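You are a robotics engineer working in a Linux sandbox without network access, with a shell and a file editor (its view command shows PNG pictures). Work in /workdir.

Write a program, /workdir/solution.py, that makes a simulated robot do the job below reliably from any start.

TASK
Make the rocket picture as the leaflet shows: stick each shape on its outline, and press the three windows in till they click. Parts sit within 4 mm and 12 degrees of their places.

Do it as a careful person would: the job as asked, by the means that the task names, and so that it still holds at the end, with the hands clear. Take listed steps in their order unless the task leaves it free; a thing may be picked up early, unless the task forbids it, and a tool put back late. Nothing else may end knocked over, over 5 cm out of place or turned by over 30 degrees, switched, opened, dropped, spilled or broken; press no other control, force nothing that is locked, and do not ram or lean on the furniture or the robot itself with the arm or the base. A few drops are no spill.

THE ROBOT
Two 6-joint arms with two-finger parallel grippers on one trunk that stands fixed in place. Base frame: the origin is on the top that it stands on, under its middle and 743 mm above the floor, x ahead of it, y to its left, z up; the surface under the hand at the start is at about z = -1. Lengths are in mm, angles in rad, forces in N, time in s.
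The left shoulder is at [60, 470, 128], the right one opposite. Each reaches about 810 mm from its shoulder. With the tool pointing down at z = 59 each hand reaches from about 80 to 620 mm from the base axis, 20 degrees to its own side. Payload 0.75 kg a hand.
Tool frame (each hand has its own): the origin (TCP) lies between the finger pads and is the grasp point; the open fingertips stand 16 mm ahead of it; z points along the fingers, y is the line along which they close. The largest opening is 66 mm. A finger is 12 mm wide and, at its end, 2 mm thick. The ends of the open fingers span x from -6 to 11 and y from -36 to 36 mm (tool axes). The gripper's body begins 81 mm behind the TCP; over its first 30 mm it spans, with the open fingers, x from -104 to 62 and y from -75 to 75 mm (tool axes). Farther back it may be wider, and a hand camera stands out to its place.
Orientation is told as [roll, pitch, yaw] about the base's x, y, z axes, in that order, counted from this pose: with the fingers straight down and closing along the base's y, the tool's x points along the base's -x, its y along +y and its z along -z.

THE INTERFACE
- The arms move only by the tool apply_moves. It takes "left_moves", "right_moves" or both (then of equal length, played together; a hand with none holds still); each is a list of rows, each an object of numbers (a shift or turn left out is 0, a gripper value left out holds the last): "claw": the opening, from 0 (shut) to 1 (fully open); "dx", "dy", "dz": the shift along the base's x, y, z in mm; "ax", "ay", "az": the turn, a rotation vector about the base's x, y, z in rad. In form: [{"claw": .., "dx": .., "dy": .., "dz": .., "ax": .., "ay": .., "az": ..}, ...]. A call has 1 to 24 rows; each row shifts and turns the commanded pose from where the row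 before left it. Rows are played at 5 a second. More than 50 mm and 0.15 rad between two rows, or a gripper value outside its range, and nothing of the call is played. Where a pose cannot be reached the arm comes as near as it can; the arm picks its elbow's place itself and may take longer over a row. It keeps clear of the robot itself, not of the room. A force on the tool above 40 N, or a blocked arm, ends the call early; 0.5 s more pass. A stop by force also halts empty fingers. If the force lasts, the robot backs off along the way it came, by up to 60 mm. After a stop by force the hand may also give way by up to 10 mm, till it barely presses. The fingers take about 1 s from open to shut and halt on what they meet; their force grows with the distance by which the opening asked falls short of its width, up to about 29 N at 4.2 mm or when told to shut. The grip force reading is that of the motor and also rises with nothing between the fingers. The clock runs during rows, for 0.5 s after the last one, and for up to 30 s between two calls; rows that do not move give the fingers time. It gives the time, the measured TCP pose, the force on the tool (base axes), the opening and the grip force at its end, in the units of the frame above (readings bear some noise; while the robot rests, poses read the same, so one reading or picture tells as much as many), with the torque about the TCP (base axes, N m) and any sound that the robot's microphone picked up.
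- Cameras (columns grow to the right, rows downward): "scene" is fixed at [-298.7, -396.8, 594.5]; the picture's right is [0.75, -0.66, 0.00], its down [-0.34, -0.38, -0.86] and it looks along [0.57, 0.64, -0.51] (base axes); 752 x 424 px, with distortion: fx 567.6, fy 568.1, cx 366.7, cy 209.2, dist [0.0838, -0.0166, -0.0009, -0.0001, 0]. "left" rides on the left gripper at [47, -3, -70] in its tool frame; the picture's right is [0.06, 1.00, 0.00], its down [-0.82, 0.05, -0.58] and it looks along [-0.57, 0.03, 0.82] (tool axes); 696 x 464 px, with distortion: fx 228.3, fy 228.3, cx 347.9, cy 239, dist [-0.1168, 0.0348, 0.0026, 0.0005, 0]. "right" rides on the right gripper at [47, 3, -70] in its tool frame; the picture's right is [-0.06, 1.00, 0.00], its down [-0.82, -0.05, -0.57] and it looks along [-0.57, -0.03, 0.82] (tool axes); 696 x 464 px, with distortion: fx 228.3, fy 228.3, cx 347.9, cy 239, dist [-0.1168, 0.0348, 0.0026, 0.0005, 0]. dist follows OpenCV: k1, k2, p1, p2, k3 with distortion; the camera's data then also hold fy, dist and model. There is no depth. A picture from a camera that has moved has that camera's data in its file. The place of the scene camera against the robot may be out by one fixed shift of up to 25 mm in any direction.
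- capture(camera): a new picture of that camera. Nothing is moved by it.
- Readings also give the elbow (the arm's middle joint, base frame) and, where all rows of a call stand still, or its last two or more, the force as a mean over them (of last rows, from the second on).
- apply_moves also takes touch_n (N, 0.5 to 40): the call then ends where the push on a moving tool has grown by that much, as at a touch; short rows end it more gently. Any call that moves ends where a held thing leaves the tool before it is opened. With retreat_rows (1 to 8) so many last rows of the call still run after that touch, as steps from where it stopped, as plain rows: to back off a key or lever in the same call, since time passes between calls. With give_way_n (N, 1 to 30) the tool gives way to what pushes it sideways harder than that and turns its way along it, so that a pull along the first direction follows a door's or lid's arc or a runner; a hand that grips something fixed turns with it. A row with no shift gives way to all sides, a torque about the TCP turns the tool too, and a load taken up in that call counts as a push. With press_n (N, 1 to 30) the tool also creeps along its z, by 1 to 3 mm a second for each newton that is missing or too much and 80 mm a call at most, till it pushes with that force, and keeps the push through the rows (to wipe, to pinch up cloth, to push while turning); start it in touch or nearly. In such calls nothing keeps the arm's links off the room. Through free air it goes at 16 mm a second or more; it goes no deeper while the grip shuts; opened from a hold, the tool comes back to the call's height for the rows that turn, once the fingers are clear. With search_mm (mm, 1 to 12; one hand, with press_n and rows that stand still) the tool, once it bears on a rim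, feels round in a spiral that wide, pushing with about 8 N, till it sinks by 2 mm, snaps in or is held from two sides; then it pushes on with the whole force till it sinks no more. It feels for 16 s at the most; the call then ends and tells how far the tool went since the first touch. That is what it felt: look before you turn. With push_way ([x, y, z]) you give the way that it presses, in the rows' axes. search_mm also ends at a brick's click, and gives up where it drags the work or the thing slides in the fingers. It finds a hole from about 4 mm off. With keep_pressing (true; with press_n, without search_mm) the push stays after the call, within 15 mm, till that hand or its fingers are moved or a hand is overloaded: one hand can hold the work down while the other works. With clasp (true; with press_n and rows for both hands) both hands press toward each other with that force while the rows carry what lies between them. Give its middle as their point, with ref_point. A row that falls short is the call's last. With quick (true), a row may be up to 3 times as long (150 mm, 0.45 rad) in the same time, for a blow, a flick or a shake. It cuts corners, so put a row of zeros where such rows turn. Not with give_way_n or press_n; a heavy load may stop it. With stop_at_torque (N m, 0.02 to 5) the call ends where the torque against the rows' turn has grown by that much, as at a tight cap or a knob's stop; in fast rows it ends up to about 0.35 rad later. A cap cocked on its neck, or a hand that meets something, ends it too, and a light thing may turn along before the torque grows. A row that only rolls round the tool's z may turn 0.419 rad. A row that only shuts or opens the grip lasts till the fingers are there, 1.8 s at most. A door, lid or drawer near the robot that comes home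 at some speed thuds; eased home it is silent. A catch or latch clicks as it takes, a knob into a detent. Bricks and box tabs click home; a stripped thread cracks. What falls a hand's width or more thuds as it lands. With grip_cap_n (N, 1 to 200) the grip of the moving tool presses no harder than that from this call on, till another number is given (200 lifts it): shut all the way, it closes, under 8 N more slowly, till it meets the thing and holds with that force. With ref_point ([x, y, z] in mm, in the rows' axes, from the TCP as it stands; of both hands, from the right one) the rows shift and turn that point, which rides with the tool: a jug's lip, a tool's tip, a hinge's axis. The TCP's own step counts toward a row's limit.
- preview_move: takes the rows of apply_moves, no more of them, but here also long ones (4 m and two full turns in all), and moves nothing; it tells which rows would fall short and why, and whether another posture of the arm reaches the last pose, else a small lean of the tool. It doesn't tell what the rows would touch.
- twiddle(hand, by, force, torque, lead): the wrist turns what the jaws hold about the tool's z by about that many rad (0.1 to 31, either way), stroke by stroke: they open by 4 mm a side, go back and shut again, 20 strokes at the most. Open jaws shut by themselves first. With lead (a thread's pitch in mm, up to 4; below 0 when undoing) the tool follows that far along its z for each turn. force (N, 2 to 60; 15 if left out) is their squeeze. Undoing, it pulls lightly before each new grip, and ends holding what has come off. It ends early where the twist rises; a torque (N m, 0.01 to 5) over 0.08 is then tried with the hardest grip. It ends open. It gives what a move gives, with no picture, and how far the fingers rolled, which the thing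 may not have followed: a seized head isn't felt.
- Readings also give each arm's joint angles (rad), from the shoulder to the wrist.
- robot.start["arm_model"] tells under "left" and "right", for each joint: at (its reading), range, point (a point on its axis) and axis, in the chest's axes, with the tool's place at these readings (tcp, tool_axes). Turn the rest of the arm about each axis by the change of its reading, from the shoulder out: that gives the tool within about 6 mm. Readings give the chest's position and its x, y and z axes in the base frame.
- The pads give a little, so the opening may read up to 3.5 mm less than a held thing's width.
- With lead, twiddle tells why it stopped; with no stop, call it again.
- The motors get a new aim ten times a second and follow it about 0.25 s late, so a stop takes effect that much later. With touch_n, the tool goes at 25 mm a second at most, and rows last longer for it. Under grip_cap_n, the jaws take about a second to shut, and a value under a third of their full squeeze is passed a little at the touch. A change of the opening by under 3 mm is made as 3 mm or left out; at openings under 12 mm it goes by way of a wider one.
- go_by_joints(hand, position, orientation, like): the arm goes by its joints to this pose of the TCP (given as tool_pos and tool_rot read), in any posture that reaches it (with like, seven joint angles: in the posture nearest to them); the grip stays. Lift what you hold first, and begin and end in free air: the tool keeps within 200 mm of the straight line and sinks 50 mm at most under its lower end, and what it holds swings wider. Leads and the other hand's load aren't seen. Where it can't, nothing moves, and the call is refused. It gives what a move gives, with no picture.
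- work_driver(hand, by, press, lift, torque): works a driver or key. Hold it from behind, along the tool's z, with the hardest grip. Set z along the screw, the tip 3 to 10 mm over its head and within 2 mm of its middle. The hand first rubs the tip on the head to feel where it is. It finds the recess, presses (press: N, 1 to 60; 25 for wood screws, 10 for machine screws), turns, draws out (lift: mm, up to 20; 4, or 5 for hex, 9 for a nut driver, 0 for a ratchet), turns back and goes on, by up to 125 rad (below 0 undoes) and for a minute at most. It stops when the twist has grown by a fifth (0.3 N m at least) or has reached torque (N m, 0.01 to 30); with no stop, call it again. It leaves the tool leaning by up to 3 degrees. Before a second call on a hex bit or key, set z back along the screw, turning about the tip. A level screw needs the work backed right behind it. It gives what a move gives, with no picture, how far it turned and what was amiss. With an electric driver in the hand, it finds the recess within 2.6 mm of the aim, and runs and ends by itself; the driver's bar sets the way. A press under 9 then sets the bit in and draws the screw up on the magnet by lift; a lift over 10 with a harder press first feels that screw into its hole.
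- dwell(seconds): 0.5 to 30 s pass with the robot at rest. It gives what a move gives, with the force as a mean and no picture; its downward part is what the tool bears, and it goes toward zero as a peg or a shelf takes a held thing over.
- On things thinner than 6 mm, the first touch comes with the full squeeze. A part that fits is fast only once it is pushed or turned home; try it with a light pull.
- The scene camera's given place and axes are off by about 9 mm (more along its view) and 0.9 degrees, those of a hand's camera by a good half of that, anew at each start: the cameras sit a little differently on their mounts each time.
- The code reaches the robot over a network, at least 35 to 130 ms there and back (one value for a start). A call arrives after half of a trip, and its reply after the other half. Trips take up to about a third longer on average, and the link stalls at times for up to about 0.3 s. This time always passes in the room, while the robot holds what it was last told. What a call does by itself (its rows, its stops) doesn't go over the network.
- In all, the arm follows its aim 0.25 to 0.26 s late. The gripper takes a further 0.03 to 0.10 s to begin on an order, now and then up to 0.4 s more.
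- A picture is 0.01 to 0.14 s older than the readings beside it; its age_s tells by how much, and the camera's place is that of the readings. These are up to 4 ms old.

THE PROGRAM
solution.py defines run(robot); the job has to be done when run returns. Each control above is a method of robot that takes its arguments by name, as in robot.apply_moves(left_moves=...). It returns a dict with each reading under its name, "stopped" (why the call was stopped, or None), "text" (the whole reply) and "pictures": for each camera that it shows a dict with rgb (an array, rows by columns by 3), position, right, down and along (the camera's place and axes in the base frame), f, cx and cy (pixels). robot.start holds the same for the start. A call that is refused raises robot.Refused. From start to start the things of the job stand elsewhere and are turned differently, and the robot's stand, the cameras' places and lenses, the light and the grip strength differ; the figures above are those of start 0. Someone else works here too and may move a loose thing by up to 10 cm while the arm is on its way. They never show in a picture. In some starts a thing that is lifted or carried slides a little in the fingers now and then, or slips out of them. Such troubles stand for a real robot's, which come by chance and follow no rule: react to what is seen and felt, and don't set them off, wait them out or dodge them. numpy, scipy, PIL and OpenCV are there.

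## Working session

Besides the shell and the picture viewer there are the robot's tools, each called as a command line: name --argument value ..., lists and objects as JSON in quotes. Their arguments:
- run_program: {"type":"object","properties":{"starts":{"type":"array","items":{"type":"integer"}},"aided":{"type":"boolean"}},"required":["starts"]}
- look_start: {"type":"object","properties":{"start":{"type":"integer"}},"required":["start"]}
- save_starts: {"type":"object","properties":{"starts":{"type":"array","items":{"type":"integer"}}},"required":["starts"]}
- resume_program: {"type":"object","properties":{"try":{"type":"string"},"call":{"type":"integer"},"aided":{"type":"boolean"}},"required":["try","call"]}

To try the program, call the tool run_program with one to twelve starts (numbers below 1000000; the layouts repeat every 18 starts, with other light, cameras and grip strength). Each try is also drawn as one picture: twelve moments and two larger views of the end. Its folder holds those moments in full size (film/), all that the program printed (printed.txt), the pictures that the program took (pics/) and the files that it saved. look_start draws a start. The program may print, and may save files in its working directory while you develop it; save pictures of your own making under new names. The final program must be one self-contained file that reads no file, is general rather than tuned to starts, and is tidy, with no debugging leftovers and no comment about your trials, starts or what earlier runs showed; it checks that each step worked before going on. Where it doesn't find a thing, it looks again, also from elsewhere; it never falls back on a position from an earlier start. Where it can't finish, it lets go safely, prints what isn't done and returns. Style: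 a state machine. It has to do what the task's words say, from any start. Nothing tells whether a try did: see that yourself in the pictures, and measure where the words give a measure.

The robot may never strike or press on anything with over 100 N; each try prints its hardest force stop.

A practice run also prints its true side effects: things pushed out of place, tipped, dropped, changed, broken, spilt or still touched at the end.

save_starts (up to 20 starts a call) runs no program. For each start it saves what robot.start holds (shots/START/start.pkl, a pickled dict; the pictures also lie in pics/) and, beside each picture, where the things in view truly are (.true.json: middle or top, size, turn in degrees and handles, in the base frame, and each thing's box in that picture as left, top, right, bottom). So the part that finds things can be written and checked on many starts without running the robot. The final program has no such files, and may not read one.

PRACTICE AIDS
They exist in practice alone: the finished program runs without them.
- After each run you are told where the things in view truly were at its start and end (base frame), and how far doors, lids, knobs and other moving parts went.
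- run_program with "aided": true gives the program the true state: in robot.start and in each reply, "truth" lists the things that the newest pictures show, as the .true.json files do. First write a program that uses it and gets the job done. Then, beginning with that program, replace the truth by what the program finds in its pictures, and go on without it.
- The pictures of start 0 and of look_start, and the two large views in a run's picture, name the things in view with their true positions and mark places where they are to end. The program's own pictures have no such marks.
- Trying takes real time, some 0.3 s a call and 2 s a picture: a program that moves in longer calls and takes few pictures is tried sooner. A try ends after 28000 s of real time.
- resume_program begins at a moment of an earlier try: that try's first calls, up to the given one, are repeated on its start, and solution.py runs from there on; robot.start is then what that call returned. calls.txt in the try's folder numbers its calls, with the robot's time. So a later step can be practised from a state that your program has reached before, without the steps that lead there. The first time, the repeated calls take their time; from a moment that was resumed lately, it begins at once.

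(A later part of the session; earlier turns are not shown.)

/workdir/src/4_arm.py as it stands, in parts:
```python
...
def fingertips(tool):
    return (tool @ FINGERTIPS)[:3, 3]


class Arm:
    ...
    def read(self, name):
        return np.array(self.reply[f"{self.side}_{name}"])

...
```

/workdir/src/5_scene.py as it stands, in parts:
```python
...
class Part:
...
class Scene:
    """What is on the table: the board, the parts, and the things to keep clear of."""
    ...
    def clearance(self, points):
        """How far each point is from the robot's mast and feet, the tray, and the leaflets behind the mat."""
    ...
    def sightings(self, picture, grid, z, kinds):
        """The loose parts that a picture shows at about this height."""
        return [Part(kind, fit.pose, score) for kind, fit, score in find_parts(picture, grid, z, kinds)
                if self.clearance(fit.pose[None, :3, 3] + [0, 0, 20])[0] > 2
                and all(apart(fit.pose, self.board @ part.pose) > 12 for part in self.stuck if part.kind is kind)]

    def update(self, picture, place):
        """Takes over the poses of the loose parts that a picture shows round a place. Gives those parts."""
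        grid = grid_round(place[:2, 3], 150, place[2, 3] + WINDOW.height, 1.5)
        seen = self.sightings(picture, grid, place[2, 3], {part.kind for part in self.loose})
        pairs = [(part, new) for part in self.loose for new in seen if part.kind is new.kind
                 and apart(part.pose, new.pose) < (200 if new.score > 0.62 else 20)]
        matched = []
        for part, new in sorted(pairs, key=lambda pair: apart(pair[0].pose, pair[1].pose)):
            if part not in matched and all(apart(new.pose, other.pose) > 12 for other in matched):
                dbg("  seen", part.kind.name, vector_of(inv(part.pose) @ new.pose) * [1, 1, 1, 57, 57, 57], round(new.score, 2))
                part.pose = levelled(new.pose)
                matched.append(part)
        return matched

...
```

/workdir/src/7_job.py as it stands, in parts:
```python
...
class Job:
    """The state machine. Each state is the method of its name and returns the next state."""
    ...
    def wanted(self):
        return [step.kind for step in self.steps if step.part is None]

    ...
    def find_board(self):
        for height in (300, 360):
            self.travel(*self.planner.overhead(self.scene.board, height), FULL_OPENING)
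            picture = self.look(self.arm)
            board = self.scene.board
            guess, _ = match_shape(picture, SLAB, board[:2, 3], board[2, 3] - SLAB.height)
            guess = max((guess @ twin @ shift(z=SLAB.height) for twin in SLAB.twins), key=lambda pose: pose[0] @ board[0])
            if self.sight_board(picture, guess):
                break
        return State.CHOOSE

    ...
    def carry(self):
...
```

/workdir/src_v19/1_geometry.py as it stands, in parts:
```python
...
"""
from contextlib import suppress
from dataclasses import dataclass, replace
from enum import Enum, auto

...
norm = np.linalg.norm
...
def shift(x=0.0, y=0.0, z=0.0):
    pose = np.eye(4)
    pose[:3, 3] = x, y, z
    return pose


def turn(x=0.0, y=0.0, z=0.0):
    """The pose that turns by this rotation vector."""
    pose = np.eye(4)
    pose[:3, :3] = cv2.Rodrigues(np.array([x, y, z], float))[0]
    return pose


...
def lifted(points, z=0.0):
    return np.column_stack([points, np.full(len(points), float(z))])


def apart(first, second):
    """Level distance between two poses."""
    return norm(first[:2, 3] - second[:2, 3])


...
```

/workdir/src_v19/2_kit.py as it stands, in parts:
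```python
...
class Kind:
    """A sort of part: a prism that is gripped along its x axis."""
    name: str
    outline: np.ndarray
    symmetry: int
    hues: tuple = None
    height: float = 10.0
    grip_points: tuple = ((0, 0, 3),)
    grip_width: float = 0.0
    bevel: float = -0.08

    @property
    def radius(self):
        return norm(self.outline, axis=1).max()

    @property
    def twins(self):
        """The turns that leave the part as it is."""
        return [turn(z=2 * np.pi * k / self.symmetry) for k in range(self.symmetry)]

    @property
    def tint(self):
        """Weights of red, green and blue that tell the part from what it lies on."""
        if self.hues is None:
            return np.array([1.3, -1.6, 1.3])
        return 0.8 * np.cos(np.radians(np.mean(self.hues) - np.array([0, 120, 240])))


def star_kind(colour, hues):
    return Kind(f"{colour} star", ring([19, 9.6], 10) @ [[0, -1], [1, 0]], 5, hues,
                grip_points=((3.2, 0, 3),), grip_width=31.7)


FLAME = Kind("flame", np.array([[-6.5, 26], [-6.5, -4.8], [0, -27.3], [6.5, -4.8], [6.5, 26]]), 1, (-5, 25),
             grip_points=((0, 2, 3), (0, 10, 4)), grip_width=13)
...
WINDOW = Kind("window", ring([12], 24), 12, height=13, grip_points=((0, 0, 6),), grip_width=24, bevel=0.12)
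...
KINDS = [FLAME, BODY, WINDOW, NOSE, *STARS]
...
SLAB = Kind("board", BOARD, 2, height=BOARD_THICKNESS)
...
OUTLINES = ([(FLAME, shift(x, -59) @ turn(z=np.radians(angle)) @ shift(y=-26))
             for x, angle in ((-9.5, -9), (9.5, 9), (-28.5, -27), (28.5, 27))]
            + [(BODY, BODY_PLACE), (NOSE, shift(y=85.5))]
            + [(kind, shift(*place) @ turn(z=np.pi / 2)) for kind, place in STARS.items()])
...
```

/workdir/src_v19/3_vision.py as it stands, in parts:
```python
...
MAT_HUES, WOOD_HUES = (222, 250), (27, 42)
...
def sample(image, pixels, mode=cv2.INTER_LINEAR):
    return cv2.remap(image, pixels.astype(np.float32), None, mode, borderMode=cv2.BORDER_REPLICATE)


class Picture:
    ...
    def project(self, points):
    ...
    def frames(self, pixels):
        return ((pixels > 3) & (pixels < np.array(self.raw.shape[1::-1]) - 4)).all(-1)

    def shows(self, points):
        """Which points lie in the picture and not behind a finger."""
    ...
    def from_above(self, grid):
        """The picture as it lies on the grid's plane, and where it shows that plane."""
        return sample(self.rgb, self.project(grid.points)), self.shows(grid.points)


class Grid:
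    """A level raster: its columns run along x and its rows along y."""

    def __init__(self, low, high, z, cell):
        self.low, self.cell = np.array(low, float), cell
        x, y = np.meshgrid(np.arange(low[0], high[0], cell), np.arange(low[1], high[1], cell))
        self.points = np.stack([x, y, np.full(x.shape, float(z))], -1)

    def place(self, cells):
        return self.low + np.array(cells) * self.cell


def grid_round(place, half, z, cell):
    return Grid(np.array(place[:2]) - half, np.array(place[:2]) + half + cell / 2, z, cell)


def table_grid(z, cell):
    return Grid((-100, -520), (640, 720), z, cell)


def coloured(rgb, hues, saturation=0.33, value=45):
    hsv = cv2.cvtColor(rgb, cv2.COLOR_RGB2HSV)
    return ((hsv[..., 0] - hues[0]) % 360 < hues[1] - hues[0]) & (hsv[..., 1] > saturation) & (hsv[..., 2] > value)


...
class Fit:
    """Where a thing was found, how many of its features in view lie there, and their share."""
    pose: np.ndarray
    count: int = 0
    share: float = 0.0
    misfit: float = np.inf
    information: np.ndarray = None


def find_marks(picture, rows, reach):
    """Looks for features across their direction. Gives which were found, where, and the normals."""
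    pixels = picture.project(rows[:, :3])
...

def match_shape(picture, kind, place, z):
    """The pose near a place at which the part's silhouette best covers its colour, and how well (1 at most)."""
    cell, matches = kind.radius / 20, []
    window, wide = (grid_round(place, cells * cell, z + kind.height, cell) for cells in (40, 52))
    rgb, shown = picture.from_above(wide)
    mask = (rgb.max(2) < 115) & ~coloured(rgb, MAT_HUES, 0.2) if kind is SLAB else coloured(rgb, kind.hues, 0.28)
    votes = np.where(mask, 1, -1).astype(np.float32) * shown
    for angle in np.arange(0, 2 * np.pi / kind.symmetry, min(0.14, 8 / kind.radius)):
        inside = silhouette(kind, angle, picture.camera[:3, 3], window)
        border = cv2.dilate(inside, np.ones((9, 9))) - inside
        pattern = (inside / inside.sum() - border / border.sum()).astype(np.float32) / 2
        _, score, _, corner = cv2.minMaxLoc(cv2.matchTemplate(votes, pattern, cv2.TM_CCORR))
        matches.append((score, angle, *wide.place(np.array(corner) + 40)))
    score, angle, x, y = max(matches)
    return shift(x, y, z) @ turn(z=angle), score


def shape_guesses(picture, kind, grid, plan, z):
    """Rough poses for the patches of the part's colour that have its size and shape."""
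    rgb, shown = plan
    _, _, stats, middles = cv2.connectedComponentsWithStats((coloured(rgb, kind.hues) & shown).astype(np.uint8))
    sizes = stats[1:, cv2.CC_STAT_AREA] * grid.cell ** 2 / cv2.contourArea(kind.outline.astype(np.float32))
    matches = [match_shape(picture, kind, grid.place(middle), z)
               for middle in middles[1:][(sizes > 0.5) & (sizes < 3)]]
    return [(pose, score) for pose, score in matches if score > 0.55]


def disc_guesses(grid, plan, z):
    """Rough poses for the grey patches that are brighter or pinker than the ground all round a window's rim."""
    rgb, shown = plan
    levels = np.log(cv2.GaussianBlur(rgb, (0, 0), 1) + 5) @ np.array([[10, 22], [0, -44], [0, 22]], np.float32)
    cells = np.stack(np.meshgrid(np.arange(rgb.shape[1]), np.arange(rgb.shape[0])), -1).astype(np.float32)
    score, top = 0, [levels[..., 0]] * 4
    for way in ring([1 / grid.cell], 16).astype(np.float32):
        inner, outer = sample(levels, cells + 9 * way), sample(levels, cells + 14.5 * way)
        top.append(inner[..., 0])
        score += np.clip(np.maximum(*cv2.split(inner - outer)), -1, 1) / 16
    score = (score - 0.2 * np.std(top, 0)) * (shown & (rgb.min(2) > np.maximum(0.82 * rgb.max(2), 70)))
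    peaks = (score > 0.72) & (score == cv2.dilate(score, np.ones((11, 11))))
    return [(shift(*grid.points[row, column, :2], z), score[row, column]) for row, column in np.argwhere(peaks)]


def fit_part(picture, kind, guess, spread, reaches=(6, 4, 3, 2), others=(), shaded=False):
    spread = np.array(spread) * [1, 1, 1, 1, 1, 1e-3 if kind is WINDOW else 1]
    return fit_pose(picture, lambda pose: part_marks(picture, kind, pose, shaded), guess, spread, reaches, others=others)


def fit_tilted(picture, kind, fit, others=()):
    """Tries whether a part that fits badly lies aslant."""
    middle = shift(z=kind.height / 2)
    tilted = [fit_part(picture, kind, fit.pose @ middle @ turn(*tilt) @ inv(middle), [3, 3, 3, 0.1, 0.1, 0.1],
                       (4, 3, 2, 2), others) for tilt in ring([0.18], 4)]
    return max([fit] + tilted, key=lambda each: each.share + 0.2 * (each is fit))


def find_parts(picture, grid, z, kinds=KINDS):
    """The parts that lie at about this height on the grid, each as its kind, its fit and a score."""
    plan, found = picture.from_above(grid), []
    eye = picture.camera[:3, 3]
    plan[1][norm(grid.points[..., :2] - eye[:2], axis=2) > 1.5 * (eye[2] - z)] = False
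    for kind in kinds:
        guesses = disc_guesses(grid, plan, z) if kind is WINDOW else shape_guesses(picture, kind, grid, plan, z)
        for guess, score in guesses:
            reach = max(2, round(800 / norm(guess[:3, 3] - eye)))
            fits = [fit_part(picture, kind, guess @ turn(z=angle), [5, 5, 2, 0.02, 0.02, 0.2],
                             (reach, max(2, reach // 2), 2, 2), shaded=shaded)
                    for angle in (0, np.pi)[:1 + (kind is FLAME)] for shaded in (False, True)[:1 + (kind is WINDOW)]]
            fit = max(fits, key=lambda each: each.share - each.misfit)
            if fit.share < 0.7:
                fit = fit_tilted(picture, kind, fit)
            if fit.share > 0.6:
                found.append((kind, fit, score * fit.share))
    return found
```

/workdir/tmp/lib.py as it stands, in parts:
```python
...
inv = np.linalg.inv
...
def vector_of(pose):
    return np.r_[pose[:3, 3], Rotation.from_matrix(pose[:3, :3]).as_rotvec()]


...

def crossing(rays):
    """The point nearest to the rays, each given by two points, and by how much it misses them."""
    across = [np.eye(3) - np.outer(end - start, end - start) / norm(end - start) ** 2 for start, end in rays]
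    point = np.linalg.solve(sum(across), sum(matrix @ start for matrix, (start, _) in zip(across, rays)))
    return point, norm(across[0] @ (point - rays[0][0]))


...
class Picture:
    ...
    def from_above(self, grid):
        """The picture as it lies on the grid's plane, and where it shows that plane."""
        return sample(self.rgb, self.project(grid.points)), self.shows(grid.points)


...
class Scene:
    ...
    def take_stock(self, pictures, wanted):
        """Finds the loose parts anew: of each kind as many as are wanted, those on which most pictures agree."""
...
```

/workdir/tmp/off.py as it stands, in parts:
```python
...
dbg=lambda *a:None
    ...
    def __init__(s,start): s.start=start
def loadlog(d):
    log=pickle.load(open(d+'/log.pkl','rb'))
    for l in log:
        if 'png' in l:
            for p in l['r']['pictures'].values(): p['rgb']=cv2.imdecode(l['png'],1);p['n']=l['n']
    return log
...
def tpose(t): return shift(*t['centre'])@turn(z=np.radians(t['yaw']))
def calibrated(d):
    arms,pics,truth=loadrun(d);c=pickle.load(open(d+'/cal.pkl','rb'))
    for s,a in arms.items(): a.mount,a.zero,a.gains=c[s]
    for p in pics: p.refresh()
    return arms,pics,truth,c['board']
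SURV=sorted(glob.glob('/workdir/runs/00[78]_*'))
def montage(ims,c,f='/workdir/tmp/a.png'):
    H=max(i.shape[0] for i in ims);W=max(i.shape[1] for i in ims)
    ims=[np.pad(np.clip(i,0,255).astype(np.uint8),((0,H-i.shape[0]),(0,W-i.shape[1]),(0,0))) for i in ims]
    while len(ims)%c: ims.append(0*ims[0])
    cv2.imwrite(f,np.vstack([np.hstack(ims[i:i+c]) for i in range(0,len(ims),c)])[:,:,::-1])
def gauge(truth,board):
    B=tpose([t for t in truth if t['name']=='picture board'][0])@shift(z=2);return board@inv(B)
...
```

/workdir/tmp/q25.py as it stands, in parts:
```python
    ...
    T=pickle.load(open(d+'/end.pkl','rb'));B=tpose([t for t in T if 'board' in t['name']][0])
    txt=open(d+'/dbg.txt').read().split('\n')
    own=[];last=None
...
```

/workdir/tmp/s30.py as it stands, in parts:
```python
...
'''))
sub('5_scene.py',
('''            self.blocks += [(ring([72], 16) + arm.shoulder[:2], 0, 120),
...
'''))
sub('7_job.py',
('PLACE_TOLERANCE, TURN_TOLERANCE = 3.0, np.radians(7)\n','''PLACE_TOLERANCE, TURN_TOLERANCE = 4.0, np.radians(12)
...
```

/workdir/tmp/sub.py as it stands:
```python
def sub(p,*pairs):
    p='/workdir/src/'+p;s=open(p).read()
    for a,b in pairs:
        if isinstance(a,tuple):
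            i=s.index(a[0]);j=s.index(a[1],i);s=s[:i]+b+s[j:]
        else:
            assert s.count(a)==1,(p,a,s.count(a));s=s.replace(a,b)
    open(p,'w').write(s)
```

```bash
cd /workdir/tmp && cat > s31.py <<'E'
from sub import sub
sub('1_geometry.py',('from contextlib import suppress\n','from contextlib import suppress\nfrom copy import copy\n'))
sub('2_kit.py',('''    @property
    def twins(self):''','''    @property
    def area(self):
        return cv2.contourArea(self.outline.astype(np.float32))

    @property
    def twins(self):'''),
('''

def star_kind''','''
    def looks_like(self, other):
        return bool(self.hues and other.hues) and self.hues[0] < other.hues[1] and other.hues[0] < self.hues[1]


def star_kind'''))
sub('3_vision.py',
('''        return sample(self.rgb, self.project(grid.points)), self.shows(grid.points)
''','''        return sample(self.rgb, self.project(grid.points)), self.shows(grid.points)

    def without(self, parts):
        """The picture with these parts, each a kind and a pose, blacked out."""
        rest = copy(self)
        rest.rgb = self.rgb.copy()
        for kind, pose in parts:
            for z in np.linspace(0, kind.height, 5):
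                corners = self.project(carry(pose, lifted(kind.outline, z)))
                if self.frames(corners).any():
                    cv2.fillPoly(rest.rgb, [corners.round().astype(np.int32)], 0)
                    cv2.polylines(rest.rgb, [corners.round().astype(np.int32)], True, 0, 2)
        return rest
'''),
('''def match_shape(picture, kind, place, z):
''','''def match_shape(picture, kind, place, z, reach):
'''),
('''    window, wide = (grid_round(place, cells * cell, z + kind.height, cell) for cells in (40, 52))
''','''    window, wide = (grid_round(place, cells * cell, z + kind.height, cell) for cells in (40, 40 + round(reach / cell)))
'''),
(('def shape_guesses','def disc_guesses'),'''def shape_guesses(picture, kind, grid, plan, z):
    """Rough poses for the patches of the part's colour that have its size and shape, or hold it and a neighbour."""
    rgb, shown = plan
    _, _, stats, middles = cv2.connectedComponentsWithStats((coloured(rgb, kind.hues) & shown).astype(np.uint8))
    sizes = stats[1:, cv2.CC_STAT_AREA] * grid.cell ** 2 / kind.area
    matches = [match_shape(picture, kind, grid.place(middle), z, kind.radius * max(0.6, size / 2))
               for middle, size in zip(middles[1:], sizes) if 0.5 < size < 4]
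    return [(pose, score) for pose, score in matches if score > 0.55]


'''),
(('def find_parts','    return found'),'''def fit_guess(picture, kind, guess):
    """Fits a part from a rough pose, in which a flame may point the wrong way."""
    reach = max(2, round(800 / norm(guess[:3, 3] - picture.camera[:3, 3])))
    fit = max((fit_part(picture, kind, guess @ turn(z=angle), [5, 5, 2, 0.02, 0.02, 0.2],
                        (reach, max(2, reach // 2), 2, 2), shaded=shaded)
               for angle in (0, np.pi)[:1 + (kind is FLAME)] for shaded in (False, True)[:1 + (kind is WINDOW)]),
              key=lambda each: each.share - each.misfit)
    return fit if fit.share >= 0.7 else fit_tilted(picture, kind, fit)


def find_parts(picture, grid, z, kinds, known):
    """The parts that lie at about this height on the grid, besides the known ones, each as its kind, pose and score.

    Parts of one colour run together in a picture, so those that are known or found are blacked out.
    """
    eye, found = picture.camera[:3, 3], []
    pixels = picture.project(grid.points)
    shown = picture.shows(grid.points) & (norm(grid.points[..., :2] - eye[:2], axis=2) < 1.5 * (eye[2] - z))
    for kind in sorted(kinds, key=lambda each: -each.area) + [FLAME] * (FLAME in kinds):
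        rest = picture.without([each[:2] for each in known + found if kind.looks_like(each[0])])
        plan = sample(rest.rgb, pixels), shown
        for guess, score in disc_guesses(grid, plan, z) if kind is WINDOW else shape_guesses(rest, kind, grid, plan, z):
            fit = fit_guess(picture, kind, guess)
            if fit.share > 0.6 and all(apart(fit.pose, each[1]) > 8 for each in known + found if each[0] is kind):
                found.append((kind, fit.pose, score * fit.share))
'''))
sub('5_scene.py',
(('        return [Part(kind, fit.pose, score)','    def update('),'''        stuck = [(part.kind, self.board @ part.pose) for part in self.stuck]
        return [Part(kind, pose, score) for kind, pose, score in find_parts(picture, grid, z, kinds, stuck)
                if self.clearance(pose[None, :3, 3] + [0, 0, 20])[0] > 2]

'''))
sub('7_job.py',('match_shape(picture, SLAB, board[:2, 3], board[2, 3] - SLAB.height)','match_shape(picture, SLAB, board[:2, 3], board[2, 3] - SLAB.height, 120)'))
E
python3 s31.py; cat > q27.py <<'E'
from off import *
import re
def work(d):
    arms,pics,truth,board=calibrated(d);A=list(arms.values())
    sc=Scene(board,pics[:14],A);sc.stuck=[Part(FLAME,p) for _,p in OUTLINES[:2]]
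    L=open(d+'/dbg.txt').read().split('\n');P=[int(l[1:l.index(']')]) for l in L if ' placed ' in l]
    S=[int(l[1:l.index(']')]) for l in L if 'STICK' in l and int(l[1:l.index(']')])>P[2]]+[9999]
    tgt=board@OUTLINES[2][1]@shift(x=3.5);o=d[-2:]+': ';t0=time.time();k=0
    for p in pics:
        if P[2]<=p.n<min(S[0],P[2]+75):
            e=p.camera[:3,3]
            if not p.shows(tgt[None,:3,3])[0] or apart(p.camera,tgt)>1.4*e[2]: continue
            s=sc.sightings(p,grid_round(tgt[:2,3],150,tgt[2,3]+13,1.5),tgt[2,3],KINDS);k+=1
            o+=f' {p.n}(h{e[2]:.0f})'+','.join(f'{apart(q.pose,tgt):.0f}/{q.score:.2f}' for q in s if q.kind is FLAME and apart(q.pose,tgt)<70)
    return o+f' t={(time.time()-t0)/k:.2f}'
from multiprocessing import Pool
cv2.setNumThreads(1)
for o in Pool(2).imap(work,sorted(glob.glob('/workdir/runs/022*'))):print(o)
E
timeout 500 python3 q27.py
```

```text
multiprocessing.pool.RemoteTraceback: 
"""
Traceback (most recent call last):
  File "/workdir/tmp/q27.py", line 10, in work
    if P[2]<=p.n<min(S[0],P[2]+75):
             ^^^
AttributeError: 'Picture' object has no attribute 'n'
"""

The above exception was the direct cause of the following exception:

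Traceback (most recent call last):
  File "/workdir/tmp/q27.py", line 18, in <module>
    for o in Pool(2).imap(work,sorted(glob.glob('/workdir/runs/022*'))):print(o)
             ~~~~~~~~~~~~^^^^^^^^^^^^^^^^^^^^^^^^^^^^^^^^^^^^^^^^^^^^^^
AttributeError: 'Picture' object has no attribute 'n'
```

```bash
cd /workdir/tmp && echo "Picture.n=property(lambda s:s.data['n'])" >> off.py && timeout 500 python3 q27.py
```

```text
26:  100(h114)3/0.81 104(h119)2/0.84 106(h113)2/0.79 108(h212)3/0.69 110(h324) 115(h308) 117(h296)2/0.71 119(h269)3/0.64 123(h219)2/0.57 135(h272) 139(h231)3/0.67 148(h310)5/0.66 150(h298)3/0.65 152(h272)3/0.59 154(h207)4/0.63 156(h220)3/0.55 164(h311)3/0.63 168(h277)2/0.62 170(h194)2/0.65 172(h235)3/0.69 t=0.25
31:  107(h137)2/0.76 110(h128)1/0.88 112(h120)1/0.74 114(h221)2/0.69 116(h332) 121(h311)1/0.69 123(h302)0/0.68 125(h270)1/0.75 127(h204) 129(h226)1/0.72 137(h312)0/0.68 141(h270)1/0.74 143(h198)2/0.64 145(h228)1/0.72 t=0.21
32:  93(h134)1/0.84 96(h127)1/0.92 98(h221)1/0.69 100(h332) 105(h308)1/0.62 107(h299)1/0.70 109(h269)0/0.73 113(h221)0/0.76 121(h314)2/0.50 125(h273)2/0.71 129(h228)1/0.69 t=0.23
33:  103(h132)1/0.74 106(h138)1/0.71 108(h216) 114(h333) 120(h311) 122(h305) 124(h274) 126(h204) 128(h227) 136(h309)0/0.63 140(h266)0/0.67 142(h199)1/0.58 144(h221)1/0.68 t=0.25
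34:  100(h137) t=0.19
35:  108(h116)0/0.84 111(h127)1/0.92 113(h119)0/0.89 115(h221)2/0.69 117(h331)1/0.65 122(h306)2/0.74 124(h298)2/0.72 126(h267)1/0.79 130(h222)2/0.80 138(h314)4/0.68 142(h271)2/0.75 144(h198)3/0.45 146(h230)3/0.74 t=0.22
```

```bash
cd /workdir/tmp && cat > q28.py <<'E'
from off import *
ims=[]
for s,ns in((33,(108,114,126)),(34,(125,127,129))):
    d=f'/workdir/runs/022_start{s}'
    arms,pics,truth,board=calibrated(d);A=list(arms.values())
    st=[(FLAME,board@p) for _,p in OUTLINES[:2]];tgt=board@OUTLINES[2][1]@shift(x=3.5)
    for p in pics:
        if p.n in ns:
            r=p.without(st);c=p.project(tgt[:3,3]).astype(int);h=int(50*228/p.camera[2,3])
            ims.append(cv2.resize(cv2.getRectSubPix(r.rgb.clip(0,255).astype(np.uint8),(2*h,2*h),tuple(map(float,c))),(330,330),interpolation=cv2.INTER_NEAREST))
            g=grid_round(tgt[:2,3],150,tgt[2,3]+13,1.5);plan=r.from_above(g)
            _, _, stats, middles = cv2.connectedComponentsWithStats((coloured(plan[0], FLAME.hues) & plan[1]).astype(np.uint8))
            print(s,p.n,(stats[1:,4]*2.25/FLAME.area)[stats[1:,4]>20],[(round(apart(q,tgt)),round(sc,2),round(fit_guess(p,FLAME,q).share,2)) for q,sc in shape_guesses(r,FLAME,g,plan,tgt[2,3])])
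montage(ims,3)
E
timeout 500 python3 q28.py
```

```text
33 108 [0.16 0.1  1.48] [(3, 0.67, np.float64(0.55))]
33 114 [0.14 0.13 1.95] [(6, 0.64, np.float64(0.57))]
33 126 [0.09 0.24 1.64] [(1, 0.63, np.float64(0.42))]
34 125 [0.17 1.62] [(2, 0.87, np.float64(0.95))]
34 127 [0.17 1.59] [(3, 0.72, np.float64(0.9))]
34 129 [0.18 0.09 0.23 1.71] [(2, 0.65, np.float64(0.62))]
```

View /workdir/tmp/a.png

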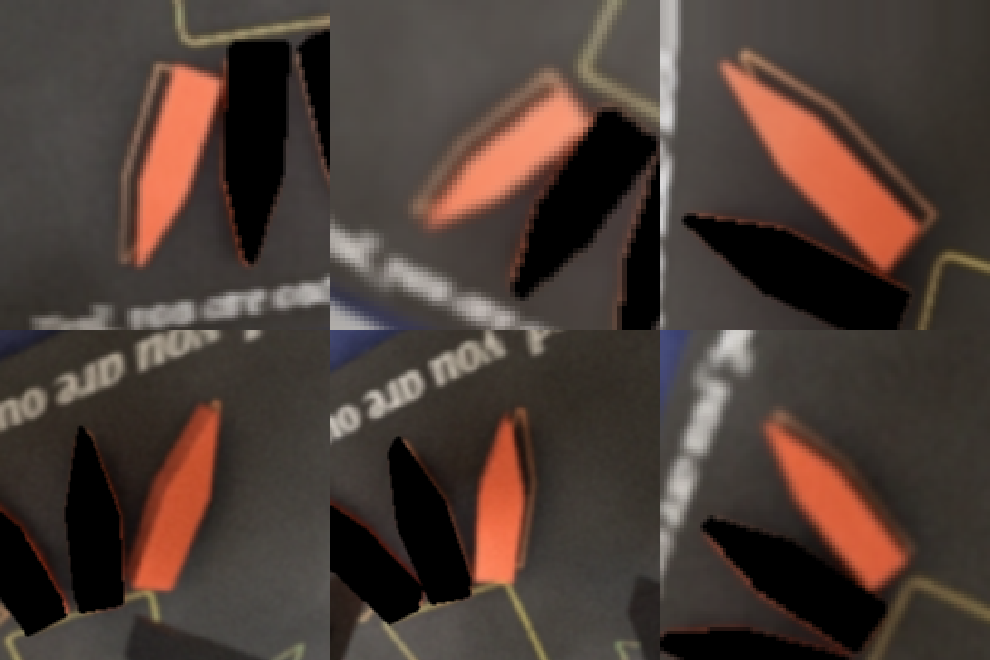

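```bash
cd /workdir/tmp && cat > s32.py <<'E'
from sub import sub
sub('3_vision.py',
(('    fit = max((fit_part(picture, kind, guess @ turn(z=angle), [5','def find_parts'),'''
    def attempt(shaded):
        return max((fit_part(picture, kind, guess @ turn(z=angle), [5, 5, 2, 0.02, 0.02, 0.2],
                             (reach, max(2, reach // 2), 2, 2), shaded=shaded)
                    for angle in ((0, np.pi) if kind is FLAME else (0,))), key=Fit.merit)

    fit = attempt(False)
    if fit.share < 0.7 or kind is WINDOW:
        fit = max(fit, attempt(True), key=Fit.merit)
    return fit_tilted(picture, kind, fit) if fit.share < 0.7 else fit


'''),
('''    information: np.ndarray = None
''','''    information: np.ndarray = None

    def merit(self):
        return self.share - self.misfit
'''))
sub('7_job.py',('key=lambda each: each.share - each.misfit)','key=Fit.merit)'))
E
python3 s32.py; timeout 300 python3 q27.py; cat > q29.py <<'E'
from off import *
def work(d):
    t0=time.time();arms,pics,truth,board=calibrated(d);A=list(arms.values());G=gauge(truth,board)
    j=Job(A[0].robot);sc=Scene(board,pics,A);t0=time.time();sc.take_stock(pics,j.wanted());t1=time.time()-t0
    T=[G@tpose(t) for t in truth if t['name'][0] in 'rnfsw']
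    grid = table_grid(sc.floor + WINDOW.height, 2)
    seen=[q for p in pics for q in sc.sightings(p,grid,sc.floor,KINDS)]
    fp=[(q.kind.name,q.pose[:2,3].round().tolist(),round(float(q.score),2)) for q in seen if not any(apart(q.pose,l.pose)<20 and l.kind is q.kind for l in sc.loose)]
    return f"{d[-2:]} n={len(sc.loose)} minscore {min(p.score for p in sc.loose):.2f} maxerr {max(min(apart(t,p.pose) for t in T) for p in sc.loose):.0f} seen {len(seen)} t {t1:.0f} fp {fp}"
from multiprocessing import Pool
cv2.setNumThreads(1)
for o in Pool(2).imap(work,SURV):print(o[:330])
E
timeout 280 python3 q29.py
```

```text
26:  100(h114)3/0.81 104(h119)2/0.84 106(h113)2/0.79 108(h212)3/0.69 110(h324) 115(h308) 117(h296)2/0.71 119(h269)3/0.64 123(h219)2/0.57 135(h272)3/0.50 139(h231)3/0.67 148(h310)5/0.66 150(h298)3/0.65 152(h272)3/0.59 154(h207)4/0.63 156(h220)3/0.55 164(h311)3/0.63 168(h277)2/0.62 170(h194)2/0.65 172(h235)3/0.69 t=0.24
31:  107(h137)2/0.76 110(h128)1/0.88 112(h120)1/0.74 114(h221)2/0.69 116(h332) 121(h311)1/0.69 123(h302)0/0.68 125(h270)1/0.75 127(h204) 129(h226)1/0.72 137(h312)0/0.68 141(h270)1/0.74 143(h198)2/0.64 145(h228)1/0.72 t=0.22
32:  93(h134)1/0.84 96(h127)1/0.92 98(h221)1/0.69 100(h332) 105(h308)1/0.62 107(h299)1/0.70 109(h269)0/0.73 113(h221)0/0.76 121(h314)2/0.54 125(h273)2/0.71 129(h228)1/0.69 t=0.22
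33:  103(h132)1/0.74 106(h138)1/0.71 108(h216) 114(h333) 120(h311)6/0.40 122(h305) 124(h274) 126(h204) 128(h227) 136(h309)0/0.63 140(h266)0/0.67 142(h199)1/0.58 144(h221)1/0.68 t=0.28
34:  100(h137) t=0.20
35:  108(h116)0/0.84 111(h127)1/0.92 113(h119)0/0.89 115(h221)2/0.69 117(h331)1/0.65 122(h306)2/0.74 124(h298)2/0.72 126(h267)1/0.79 130(h222)2/0.80 138(h314)4/0.68 142(h271)2/0.75 144(h198)3/0.45 146(h230)3/0.74 t=0.21
18 n=13 minscore 0.53 maxerr 7 seen 69 t 12 fp [('window', [541.0, 260.0], 0.5), ('window', [533.0, 324.0], 0.45), ('window', [535.0, 345.0], 0.45)]
19 n=13 minscore 0.32 maxerr 12 seen 72 t 11 fp []
20 n=13 minscore 0.55 maxerr 7 seen 64 t 11 fp [('flame', [345.0, -234.0], 0.36)]
21 n=13 minscore 0.31 maxerr 8 seen 54 t 15 fp [('flame', [252.0, -384.0], 0.56)]
24 n=13 minscore 0.30 maxerr 8 seen 64 t 13 fp [('window', [367.0, 163.0], 0.48)]
25 n=13 minscore 0.35 maxerr 7 seen 63 t 12 fp [('window', [338.0, 131.0], 0.58), ('flame', [304.0, -490.0], 0.53)]
26 n=13 minscore 0.37 maxerr 8 seen 66 t 16 fp [('flame', [242.0, -393.0], 0.52)]
28 n=13 minscore 0.28 maxerr 5 seen 75 t 11 fp []
32 n=13 minscore 0.49 maxerr 8 seen 69 t 15 fp [('window', [344.0, 129.0], 0.5)]
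33 n=13 minscore 0.47 maxerr 11 seen 64 t 12 fp [('flame', [320.0, -462.0], 0.59), ('flame', [327.0, -464.0], 0.48)]
34 n=13 minscore 0.19 maxerr 6 seen 64 t 13 fp [('flame', [326.0, -486.0], 0.5)]
35 n=13 minscore 0.45 maxerr 7 seen 60 t 12 fp [('window', [493.0, 254.0], 0.46)]
36 n=13 minscore 0.12 maxerr 9 seen 54 t 10 fp [('flame', [455.0, 3.0], 0.44)]
```

```bash
cd /workdir/tmp && cat > q28.py <<'E'
from off import *
ims=[]
for s,ns in((33,(108,114,126,128)),(34,(100,)),(31,(127,))):
    d=f'/workdir/runs/022_start{s}'
    arms,pics,truth,board=calibrated(d);A=list(arms.values())
    st=[(FLAME,board@p) for _,p in OUTLINES[:2]];tgt=board@OUTLINES[2][1]@shift(x=3.5)
    for p in pics:
        if p.n in ns:
            r=p.without(st);c=p.project(tgt[:3,3]).astype(int);h=int(45*228/p.camera[2,3])
            im=cv2.resize(cv2.getRectSubPix(p.rgb.clip(0,255).astype(np.uint8),(2*h,2*h),tuple(map(float,c))),(400,400),interpolation=cv2.INTER_CUBIC);ims.append(im)
            g=grid_round(tgt[:2,3],150,tgt[2,3]+13,1.5);plan=r.from_above(g)
            for q,sc in shape_guesses(r,FLAME,g,plan,tgt[2,3]):
                f=fit_guess(p,FLAME,q);print(s,p.n,vector_of(inv(tgt)@q),vector_of(inv(tgt)@f.pose),f.share)
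                for P,col in((q,(0,255,255)),(f.pose,(0,255,0))):
                    cv2.polylines(im,[((p.project(carry(P,lifted(FLAME.outline,10)))-c)*200/h+200).astype(np.int32)],True,col,1)
montage(ims,3)
E
timeout 500 python3 q28.py
```

```text
bash:  5591 Killed                     timeout 500 python3 q28.py
```

View /workdir/tmp/a.png

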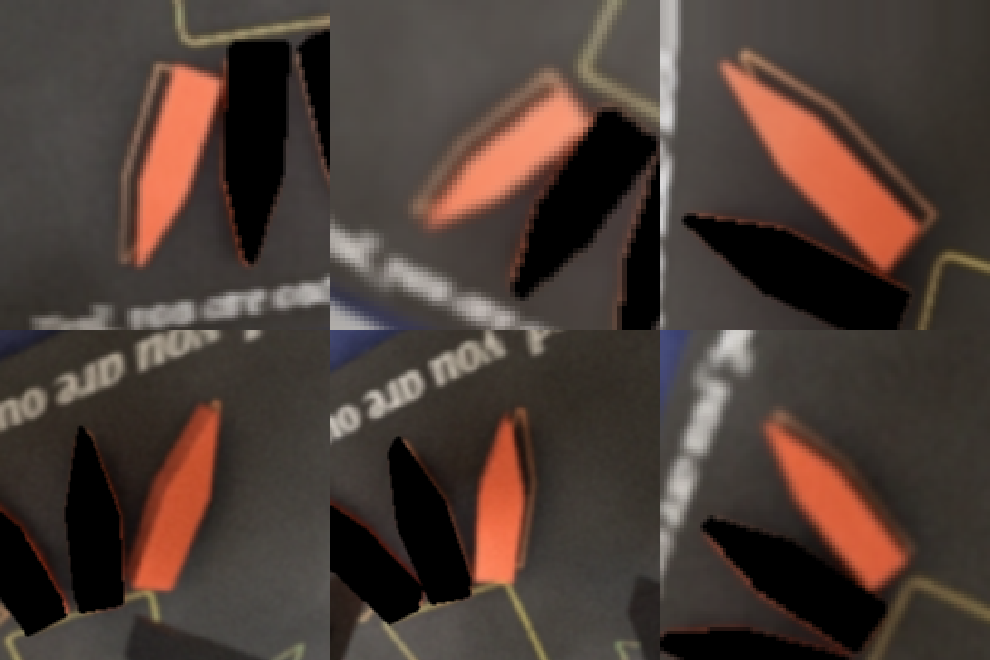

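```bash
cd /workdir/tmp && free -m | head -2; sed -i 's/^def loadlog(d):/NMAX=10**6\ndef loadlog(d):/; s/^    log=pickle.load(open(d+.\/log.pkl.,.rb.))$/    log=pickle.load(open(d+"\/log.pkl","rb"))[:NMAX]/' off.py && sed -i 's/^ims=\[\]/import off;off.NMAX=130;ims=[]/' q28.py && timeout 500 python3 q28.py
```

```text
               total        used        free      shared  buff/cache   available
Mem:            3984         272        3800          13          72        3712
33 108 [-2.83 -0.21  0.   -0.   -0.   -2.95] [-4.29 -1.56  0.02  0.    0.   -2.93] 0.5471698113207547
33 114 [-5.96  0.3   0.   -0.   -0.   -2.95] [-7.01  0.29 -0.02  0.    0.   -2.93] 0.5660377358490566
33 126 [-1.19  0.74  0.    0.    0.    0.13] [ 0.19  1.16 -0.05 -0.   -0.   -2.97] 0.41509433962264153
33 128 [-3.93  2.11  0.   -0.   -0.   -2.95] [-4.86 -0.19 -0.05 -0.    0.   -2.92] 0.5660377358490566
```

View /workdir/tmp/a.png

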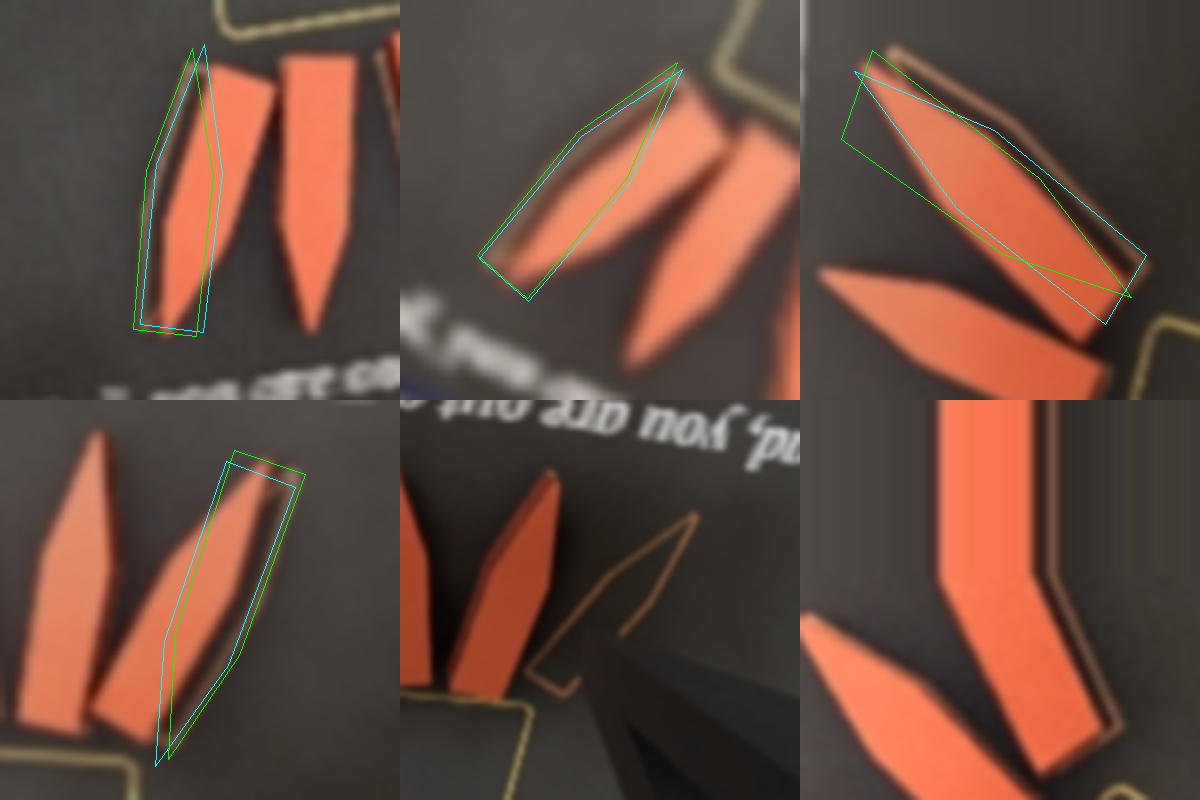

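```bash
cd /workdir/tmp && cat > s33.py <<'E'
from sub import sub
sub('3_vision.py',
('''    mask = (rgb.max(2) < 115) & ~coloured(rgb, MAT_HUES, 0.2) if kind is SLAB else coloured(rgb, kind.hues, 0.28)
    votes = np.where(mask, 1, -1).astype(np.float32) * shown
''','''    votes = np.where(stuff_of(kind, rgb), 1, -1).astype(np.float32) * shown
'''),
('''def match_shape(''','''def stuff_of(kind, rgb):
    """Where a small picture has the colour of this kind, which is more vivid than that of its printed outline."""
    if kind is SLAB:
        return (rgb.max(2) < 115) & ~coloured(rgb, MAT_HUES, 0.2)
    chroma = np.ptp(rgb, axis=2) * coloured(rgb, kind.hues, 0.28)
    return chroma > 0.33 * cv2.blur(chroma, (5, 5)).max()


def match_shape('''))
E
python3 s33.py; sed -i 's/^import re/import re,off;off.NMAX=200/' q27.py; timeout 300 python3 q27.py; timeout 280 python3 q29.py
```

```text
26:  100(h114)3/0.88 104(h119)2/0.81 106(h113)2/0.87 108(h212)3/0.92 110(h324)3/0.89 115(h308)3/0.87 117(h296)2/0.88 119(h269)3/0.73 123(h219)3/0.70 135(h272)3/0.67 139(h231)3/0.63 148(h310)5/0.73 150(h298)3/0.81 152(h272)3/0.85 154(h207)3/0.65 156(h220)3/0.68 164(h311)4/0.56 168(h277)2/0.63 170(h194)2/0.67 172(h235)3/0.64 t=0.22
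31:  107(h137)2/0.88 110(h128)1/0.87 112(h120)1/0.86 114(h221)2/0.86 116(h332)1/0.81 121(h311)2/0.83 123(h302)0/0.81 125(h270)1/0.86 127(h204) 129(h226)1/0.87 137(h312)0/0.64 141(h270)1/0.76 143(h198)2/0.66 145(h228)1/0.73 t=0.22
32:  93(h134)1/0.91 96(h127)1/0.88 98(h221)1/0.90 100(h332)1/0.82 105(h308)1/0.84 107(h299)1/0.88 109(h269)0/0.89 113(h221)0/0.89 121(h314)2/0.49 125(h273)2/0.74 129(h228)1/0.70 t=0.22
33:  103(h132)1/0.93 106(h138)1/0.77 108(h216)2/0.93 114(h333)1/0.68 120(h311)1/0.53 122(h305)1/0.73 124(h274)2/0.85 126(h204)1/0.89 128(h227)1/0.90 136(h309)0/0.64 140(h266)0/0.76 142(h199)1/0.62 144(h221)1/0.70 t=0.17
34:  100(h137) t=0.20
35:  108(h116)0/0.93 111(h127)1/0.88 113(h119)0/0.93 115(h221)2/0.84 117(h331)1/0.63 122(h306)2/0.88 124(h298)3/0.88 126(h267)1/0.94 130(h222)2/0.95 138(h314)4/0.63 142(h271)2/0.86 144(h198)2/0.49 146(h230)3/0.76 t=0.21
18 n=13 minscore 0.49 maxerr 7 seen 69 t 12 fp [('window', [541.0, 260.0], 0.5), ('window', [533.0, 324.0], 0.45), ('window', [535.0, 345.0], 0.45)]
19 n=13 minscore 0.25 maxerr 12 seen 71 t 11 fp []
20 n=13 minscore 0.47 maxerr 7 seen 62 t 11 fp []
21 n=13 minscore 0.28 maxerr 8 seen 53 t 14 fp [('flame', [252.0, -384.0], 0.56)]
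24 n=13 minscore 0.29 maxerr 8 seen 64 t 13 fp [('window', [367.0, 163.0], 0.48)]
25 n=13 minscore 0.34 maxerr 7 seen 62 t 12 fp [('window', [338.0, 131.0], 0.58), ('flame', [304.0, -490.0], 0.53)]
26 n=13 minscore 0.27 maxerr 8 seen 64 t 15 fp [('flame', [242.0, -393.0], 0.52)]
28 n=13 minscore 0.26 maxerr 5 seen 75 t 11 fp []
32 n=13 minscore 0.48 maxerr 8 seen 68 t 15 fp [('window', [344.0, 129.0], 0.5)]
33 n=13 minscore 0.47 maxerr 11 seen 64 t 12 fp [('flame', [320.0, -462.0], 0.59), ('flame', [327.0, -464.0], 0.48)]
34 n=13 minscore 0.19 maxerr 6 seen 63 t 13 fp [('flame', [326.0, -486.0], 0.5)]
35 n=13 minscore 0.44 maxerr 7 seen 59 t 12 fp [('window', [493.0, 254.0], 0.46)]
36 n=13 minscore 0.11 maxerr 9 seen 52 t 11 fp [('flame', [455.0, 3.0], 0.44)]
```

```bash
cd /workdir/tmp && cat > q30.py <<'E'
from off import *
import re
def work(d):
    arms,pics,truth,board=calibrated(d);N={p.n:i for i,p in enumerate(pics)};o=[];old={}
    for l in open(d+'/dbg.txt'):
        if not l.startswith('['):continue
        n=int(l[1:l.index(']')])
        if 'INSPECT' in l: kind=next(k for k in KINDS if k.name==l.split('INSPECT ')[1].strip())
        if ' seen ' in l and kind.name in l: old[n]=max(old.get(n,0),float(l.split()[-1]))
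        if 'crossing' in l:
            c=fingertips(pics[N[n]].tool)
            for p in pics[N[n]-1:N[n]+1]:
                f=[s for k,P,s in find_parts(p,grid_round(c,150,board[2,3]+9,1.5),board[2,3]-4,[kind],[])]
                o.append((round(max(f,default=0)-old.get(p.n,0),2),old.get(p.n),kind.name[:2],p.n))
    o.sort();return f"{d[-11:]} {len(o)} mean {np.mean([x[0] for x in o]):.3f} {[(float(x[0]),)+x[1:] for x in o[:3]]}"
from multiprocessing import Pool
cv2.setNumThreads(1)
for o in Pool(2,maxtasksperchild=1).imap(work,sorted(glob.glob('/workdir/runs/01[679]*'))):print(o)
E
timeout 500 python3 q30.py
```

```text
016_start18 32 mean -0.036 [(-0.26, 0.78, 'fl', 35), (-0.16, 0.94, 'fl', 107), (-0.13, 0.87, 'fl', 37)]
016_start19 28 mean -0.039 [(-0.55, 0.55, 'bo', 163), (-0.1, 0.82, 'bl', 417), (-0.09, 0.91, 'fl', 84)]
017_start20 28 mean -0.035 [(-0.3, 0.81, 'gr', 437), (-0.2, 0.79, 'go', 476), (-0.14, 0.85, 'go', 478)]
017_start21 28 mean -0.017 [(-0.1, 0.89, 'fl', 60), (-0.08, 0.85, 'bl', 324), (-0.06, 0.67, 'bl', 322)]
017_start22 28 mean -0.039 [(-0.6, 0.6, 'no', 284), (-0.22, 0.82, 'go', 381), (-0.21, 0.83, 'go', 383)]
017_start23 26 mean -0.028 [(-0.09, 0.61, 'no', 252), (-0.08, 0.84, 'go', 342), (-0.08, 0.94, 'no', 254)]
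017_start24 28 mean -0.035 [(-0.16, 0.74, 'fl', 102), (-0.12, 0.87, 'fl', 58), (-0.1, 0.78, 'go', 369)]
017_start25 10 mean -0.030 [(-0.05, 0.83, 'fl', 84), (-0.05, 0.9, 'fl', 61), (-0.05, 0.92, 'fl', 86)]
019_start25 30 mean -0.041 [(-0.27, 0.94, 'no', 296), (-0.18, 0.93, 'wi', 265), (-0.15, 0.67, 'gr', 340)]
019_start26 30 mean -0.060 [(-0.1, 0.73, 'fl', 126), (-0.09, 0.71, 'fl', 234), (-0.09, 0.72, 'fl', 114)]
019_start27 28 mean -0.035 [(-0.26, 0.87, 'wi', 217), (-0.24, 0.89, 'go', 356), (-0.12, 0.9, 'go', 358)]
019_start28 28 mean -0.030 [(-0.16, 0.83, 'go', 345), (-0.11, 0.76, 'bl', 322), (-0.06, 0.94, 'fl', 37)]
019_start29 26 mean -0.045 [(-0.15, 0.8, 'bl', 319), (-0.14, 0.69, 'gr', 297), (-0.13, 0.89, 'fl', 61)]
019_start30 32 mean -0.040 [(-0.15, 0.82, 'go', 405), (-0.13, 0.68, 'gr', 339), (-0.09, 0.97, 'no', 295)]
```

```bash
cd /workdir/tmp && cat > s34.py <<'E'
from sub import sub
sub('3_vision.py',
('''    votes = np.where(stuff_of(kind, rgb), 1, -1).astype(np.float32) * shown
''','''    votes = np.dstack([np.where(mask, 1, -1) * shown for mask in colour_masks(kind, rgb)]).astype(np.float32)
'''),
('''        pattern = (inside / inside.sum() - border / border.sum()).astype(np.float32) / 2
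''','''        pattern = np.dstack([inside / inside.sum(), -(border / border.sum())]).astype(np.float32) / 2
'''),
(('def stuff_of','def match_shape('),'''def colour_masks(kind, rgb):
    """Where a small picture has the colour of this kind, and where it has it more vividly than a printed outline."""
    if kind is SLAB:
        return [(rgb.max(2) < 115) & ~coloured(rgb, MAT_HUES, 0.2)] * 2
    chroma = np.ptp(rgb, axis=2) * coloured(rgb, kind.hues, 0.28)
    return chroma > 0, chroma > 0.4 * cv2.blur(chroma, (5, 5)).max()


'''))
E
python3 s34.py; timeout 300 python3 q27.py; timeout 280 python3 q30.py
```

```text
26:  100(h114)3/0.95 104(h119)2/0.86 106(h113)2/0.95 108(h212)3/0.96 110(h324)3/0.94 115(h308)3/0.92 117(h296)2/0.95 119(h269)3/0.76 123(h219)3/0.78 135(h272)3/0.57 139(h231)3/0.72 148(h310)5/0.85 150(h298)3/0.89 152(h272)3/0.91 154(h207)4/0.82 156(h220)3/0.78 164(h311)3/0.65 168(h277)2/0.69 170(h194)2/0.73 172(h235)3/0.74 t=0.35
31:  107(h137)2/0.93 110(h128)1/0.92 112(h120)1/0.94 114(h221)2/0.94 116(h332)1/0.89 121(h311)1/0.94 123(h302)0/0.89 125(h270)1/0.95 127(h204)2/0.50 129(h226)1/0.94 137(h312)0/0.72 141(h270)1/0.83 143(h198)2/0.71 145(h228)1/0.79 t=0.30
32:  93(h134)1/0.96 96(h127)1/0.94 98(h221)1/0.96 100(h332)1/0.88 105(h308)1/0.90 107(h299)1/0.95 109(h269)0/0.93 113(h221)0/0.96 121(h314)2/0.55 125(h273)2/0.82 129(h228)1/0.76 t=0.31
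33:  103(h132)1/0.98 106(h138)1/0.84 108(h216)2/0.98 114(h333)1/0.79 120(h311)1/0.65 122(h305)1/0.85 124(h274)2/0.91 126(h204)1/0.93 128(h227)1/0.97 136(h309)0/0.70 140(h266)0/0.80 142(h199)1/0.68 144(h221)1/0.75 t=0.28
34:  100(h137) t=0.29
35:  108(h116)0/0.99 111(h127)1/0.96 113(h119)0/0.99 115(h221)2/0.87 117(h331)1/0.68 122(h306)2/0.94 124(h298)3/0.94 126(h267)1/0.99 130(h222)2/0.98 138(h314)4/0.69 142(h271)2/0.90 144(h198)2/0.53 146(h230)3/0.81 t=0.31
016_start18 32 mean -0.022 [(-0.21, 0.78, 'fl', 35), (-0.13, 0.91, 'fl', 105), (-0.11, 0.86, 'gr', 348)]
016_start19 28 mean -0.005 [(-0.09, 0.82, 'bl', 417), (-0.06, 0.71, 'gr', 374), (-0.06, 0.76, 'fl', 82)]
017_start20 28 mean -0.004 [(-0.14, 0.79, 'go', 476), (-0.13, 0.81, 'gr', 437), (-0.1, 0.65, 'wi', 315)]
017_start21 28 mean -0.000 [(-0.08, 0.89, 'fl', 60), (-0.06, 0.85, 'bl', 324), (-0.05, 0.67, 'bl', 322)]
017_start22 28 mean -0.006 [(-0.16, 0.82, 'go', 381), (-0.12, 0.83, 'go', 383), (-0.02, 0.75, 'wi', 184)]
017_start23 26 mean -0.008 [(-0.07, 0.61, 'no', 252), (-0.05, 0.75, 'gr', 295), (-0.05, 0.94, 'no', 254)]
017_start24 28 mean -0.015 [(-0.09, 0.74, 'fl', 102), (-0.09, 0.87, 'fl', 58), (-0.07, 0.78, 'go', 369)]
017_start25 10 mean -0.005 [(-0.04, 0.92, 'fl', 86), (-0.01, 0.76, 'bo', 128), (-0.01, 0.83, 'fl', 84)]
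019_start25 30 mean -0.024 [(-0.26, 0.94, 'no', 296), (-0.18, 0.93, 'wi', 265), (-0.15, 0.67, 'gr', 340)]
019_start26 30 mean -0.012 [(-0.04, 0.72, 'fl', 114), (-0.04, 0.72, 'fl', 150), (-0.04, 0.72, 'fl', 186)]
019_start27 28 mean -0.016 [(-0.26, 0.87, 'wi', 217), (-0.1, 0.82, 'wi', 215), (-0.09, 0.89, 'go', 356)]
019_start28 28 mean -0.014 [(-0.15, 0.83, 'go', 345), (-0.1, 0.76, 'bl', 322), (-0.04, 0.92, 'no', 262)]
019_start29 26 mean -0.022 [(-0.15, 0.8, 'bl', 319), (-0.11, 0.74, 'wi', 144), (-0.09, 0.81, 'bl', 321)]
019_start30 32 mean -0.020 [(-0.1, 0.82, 'go', 405), (-0.09, 0.68, 'gr', 339), (-0.07, 0.97, 'no', 295)]
```

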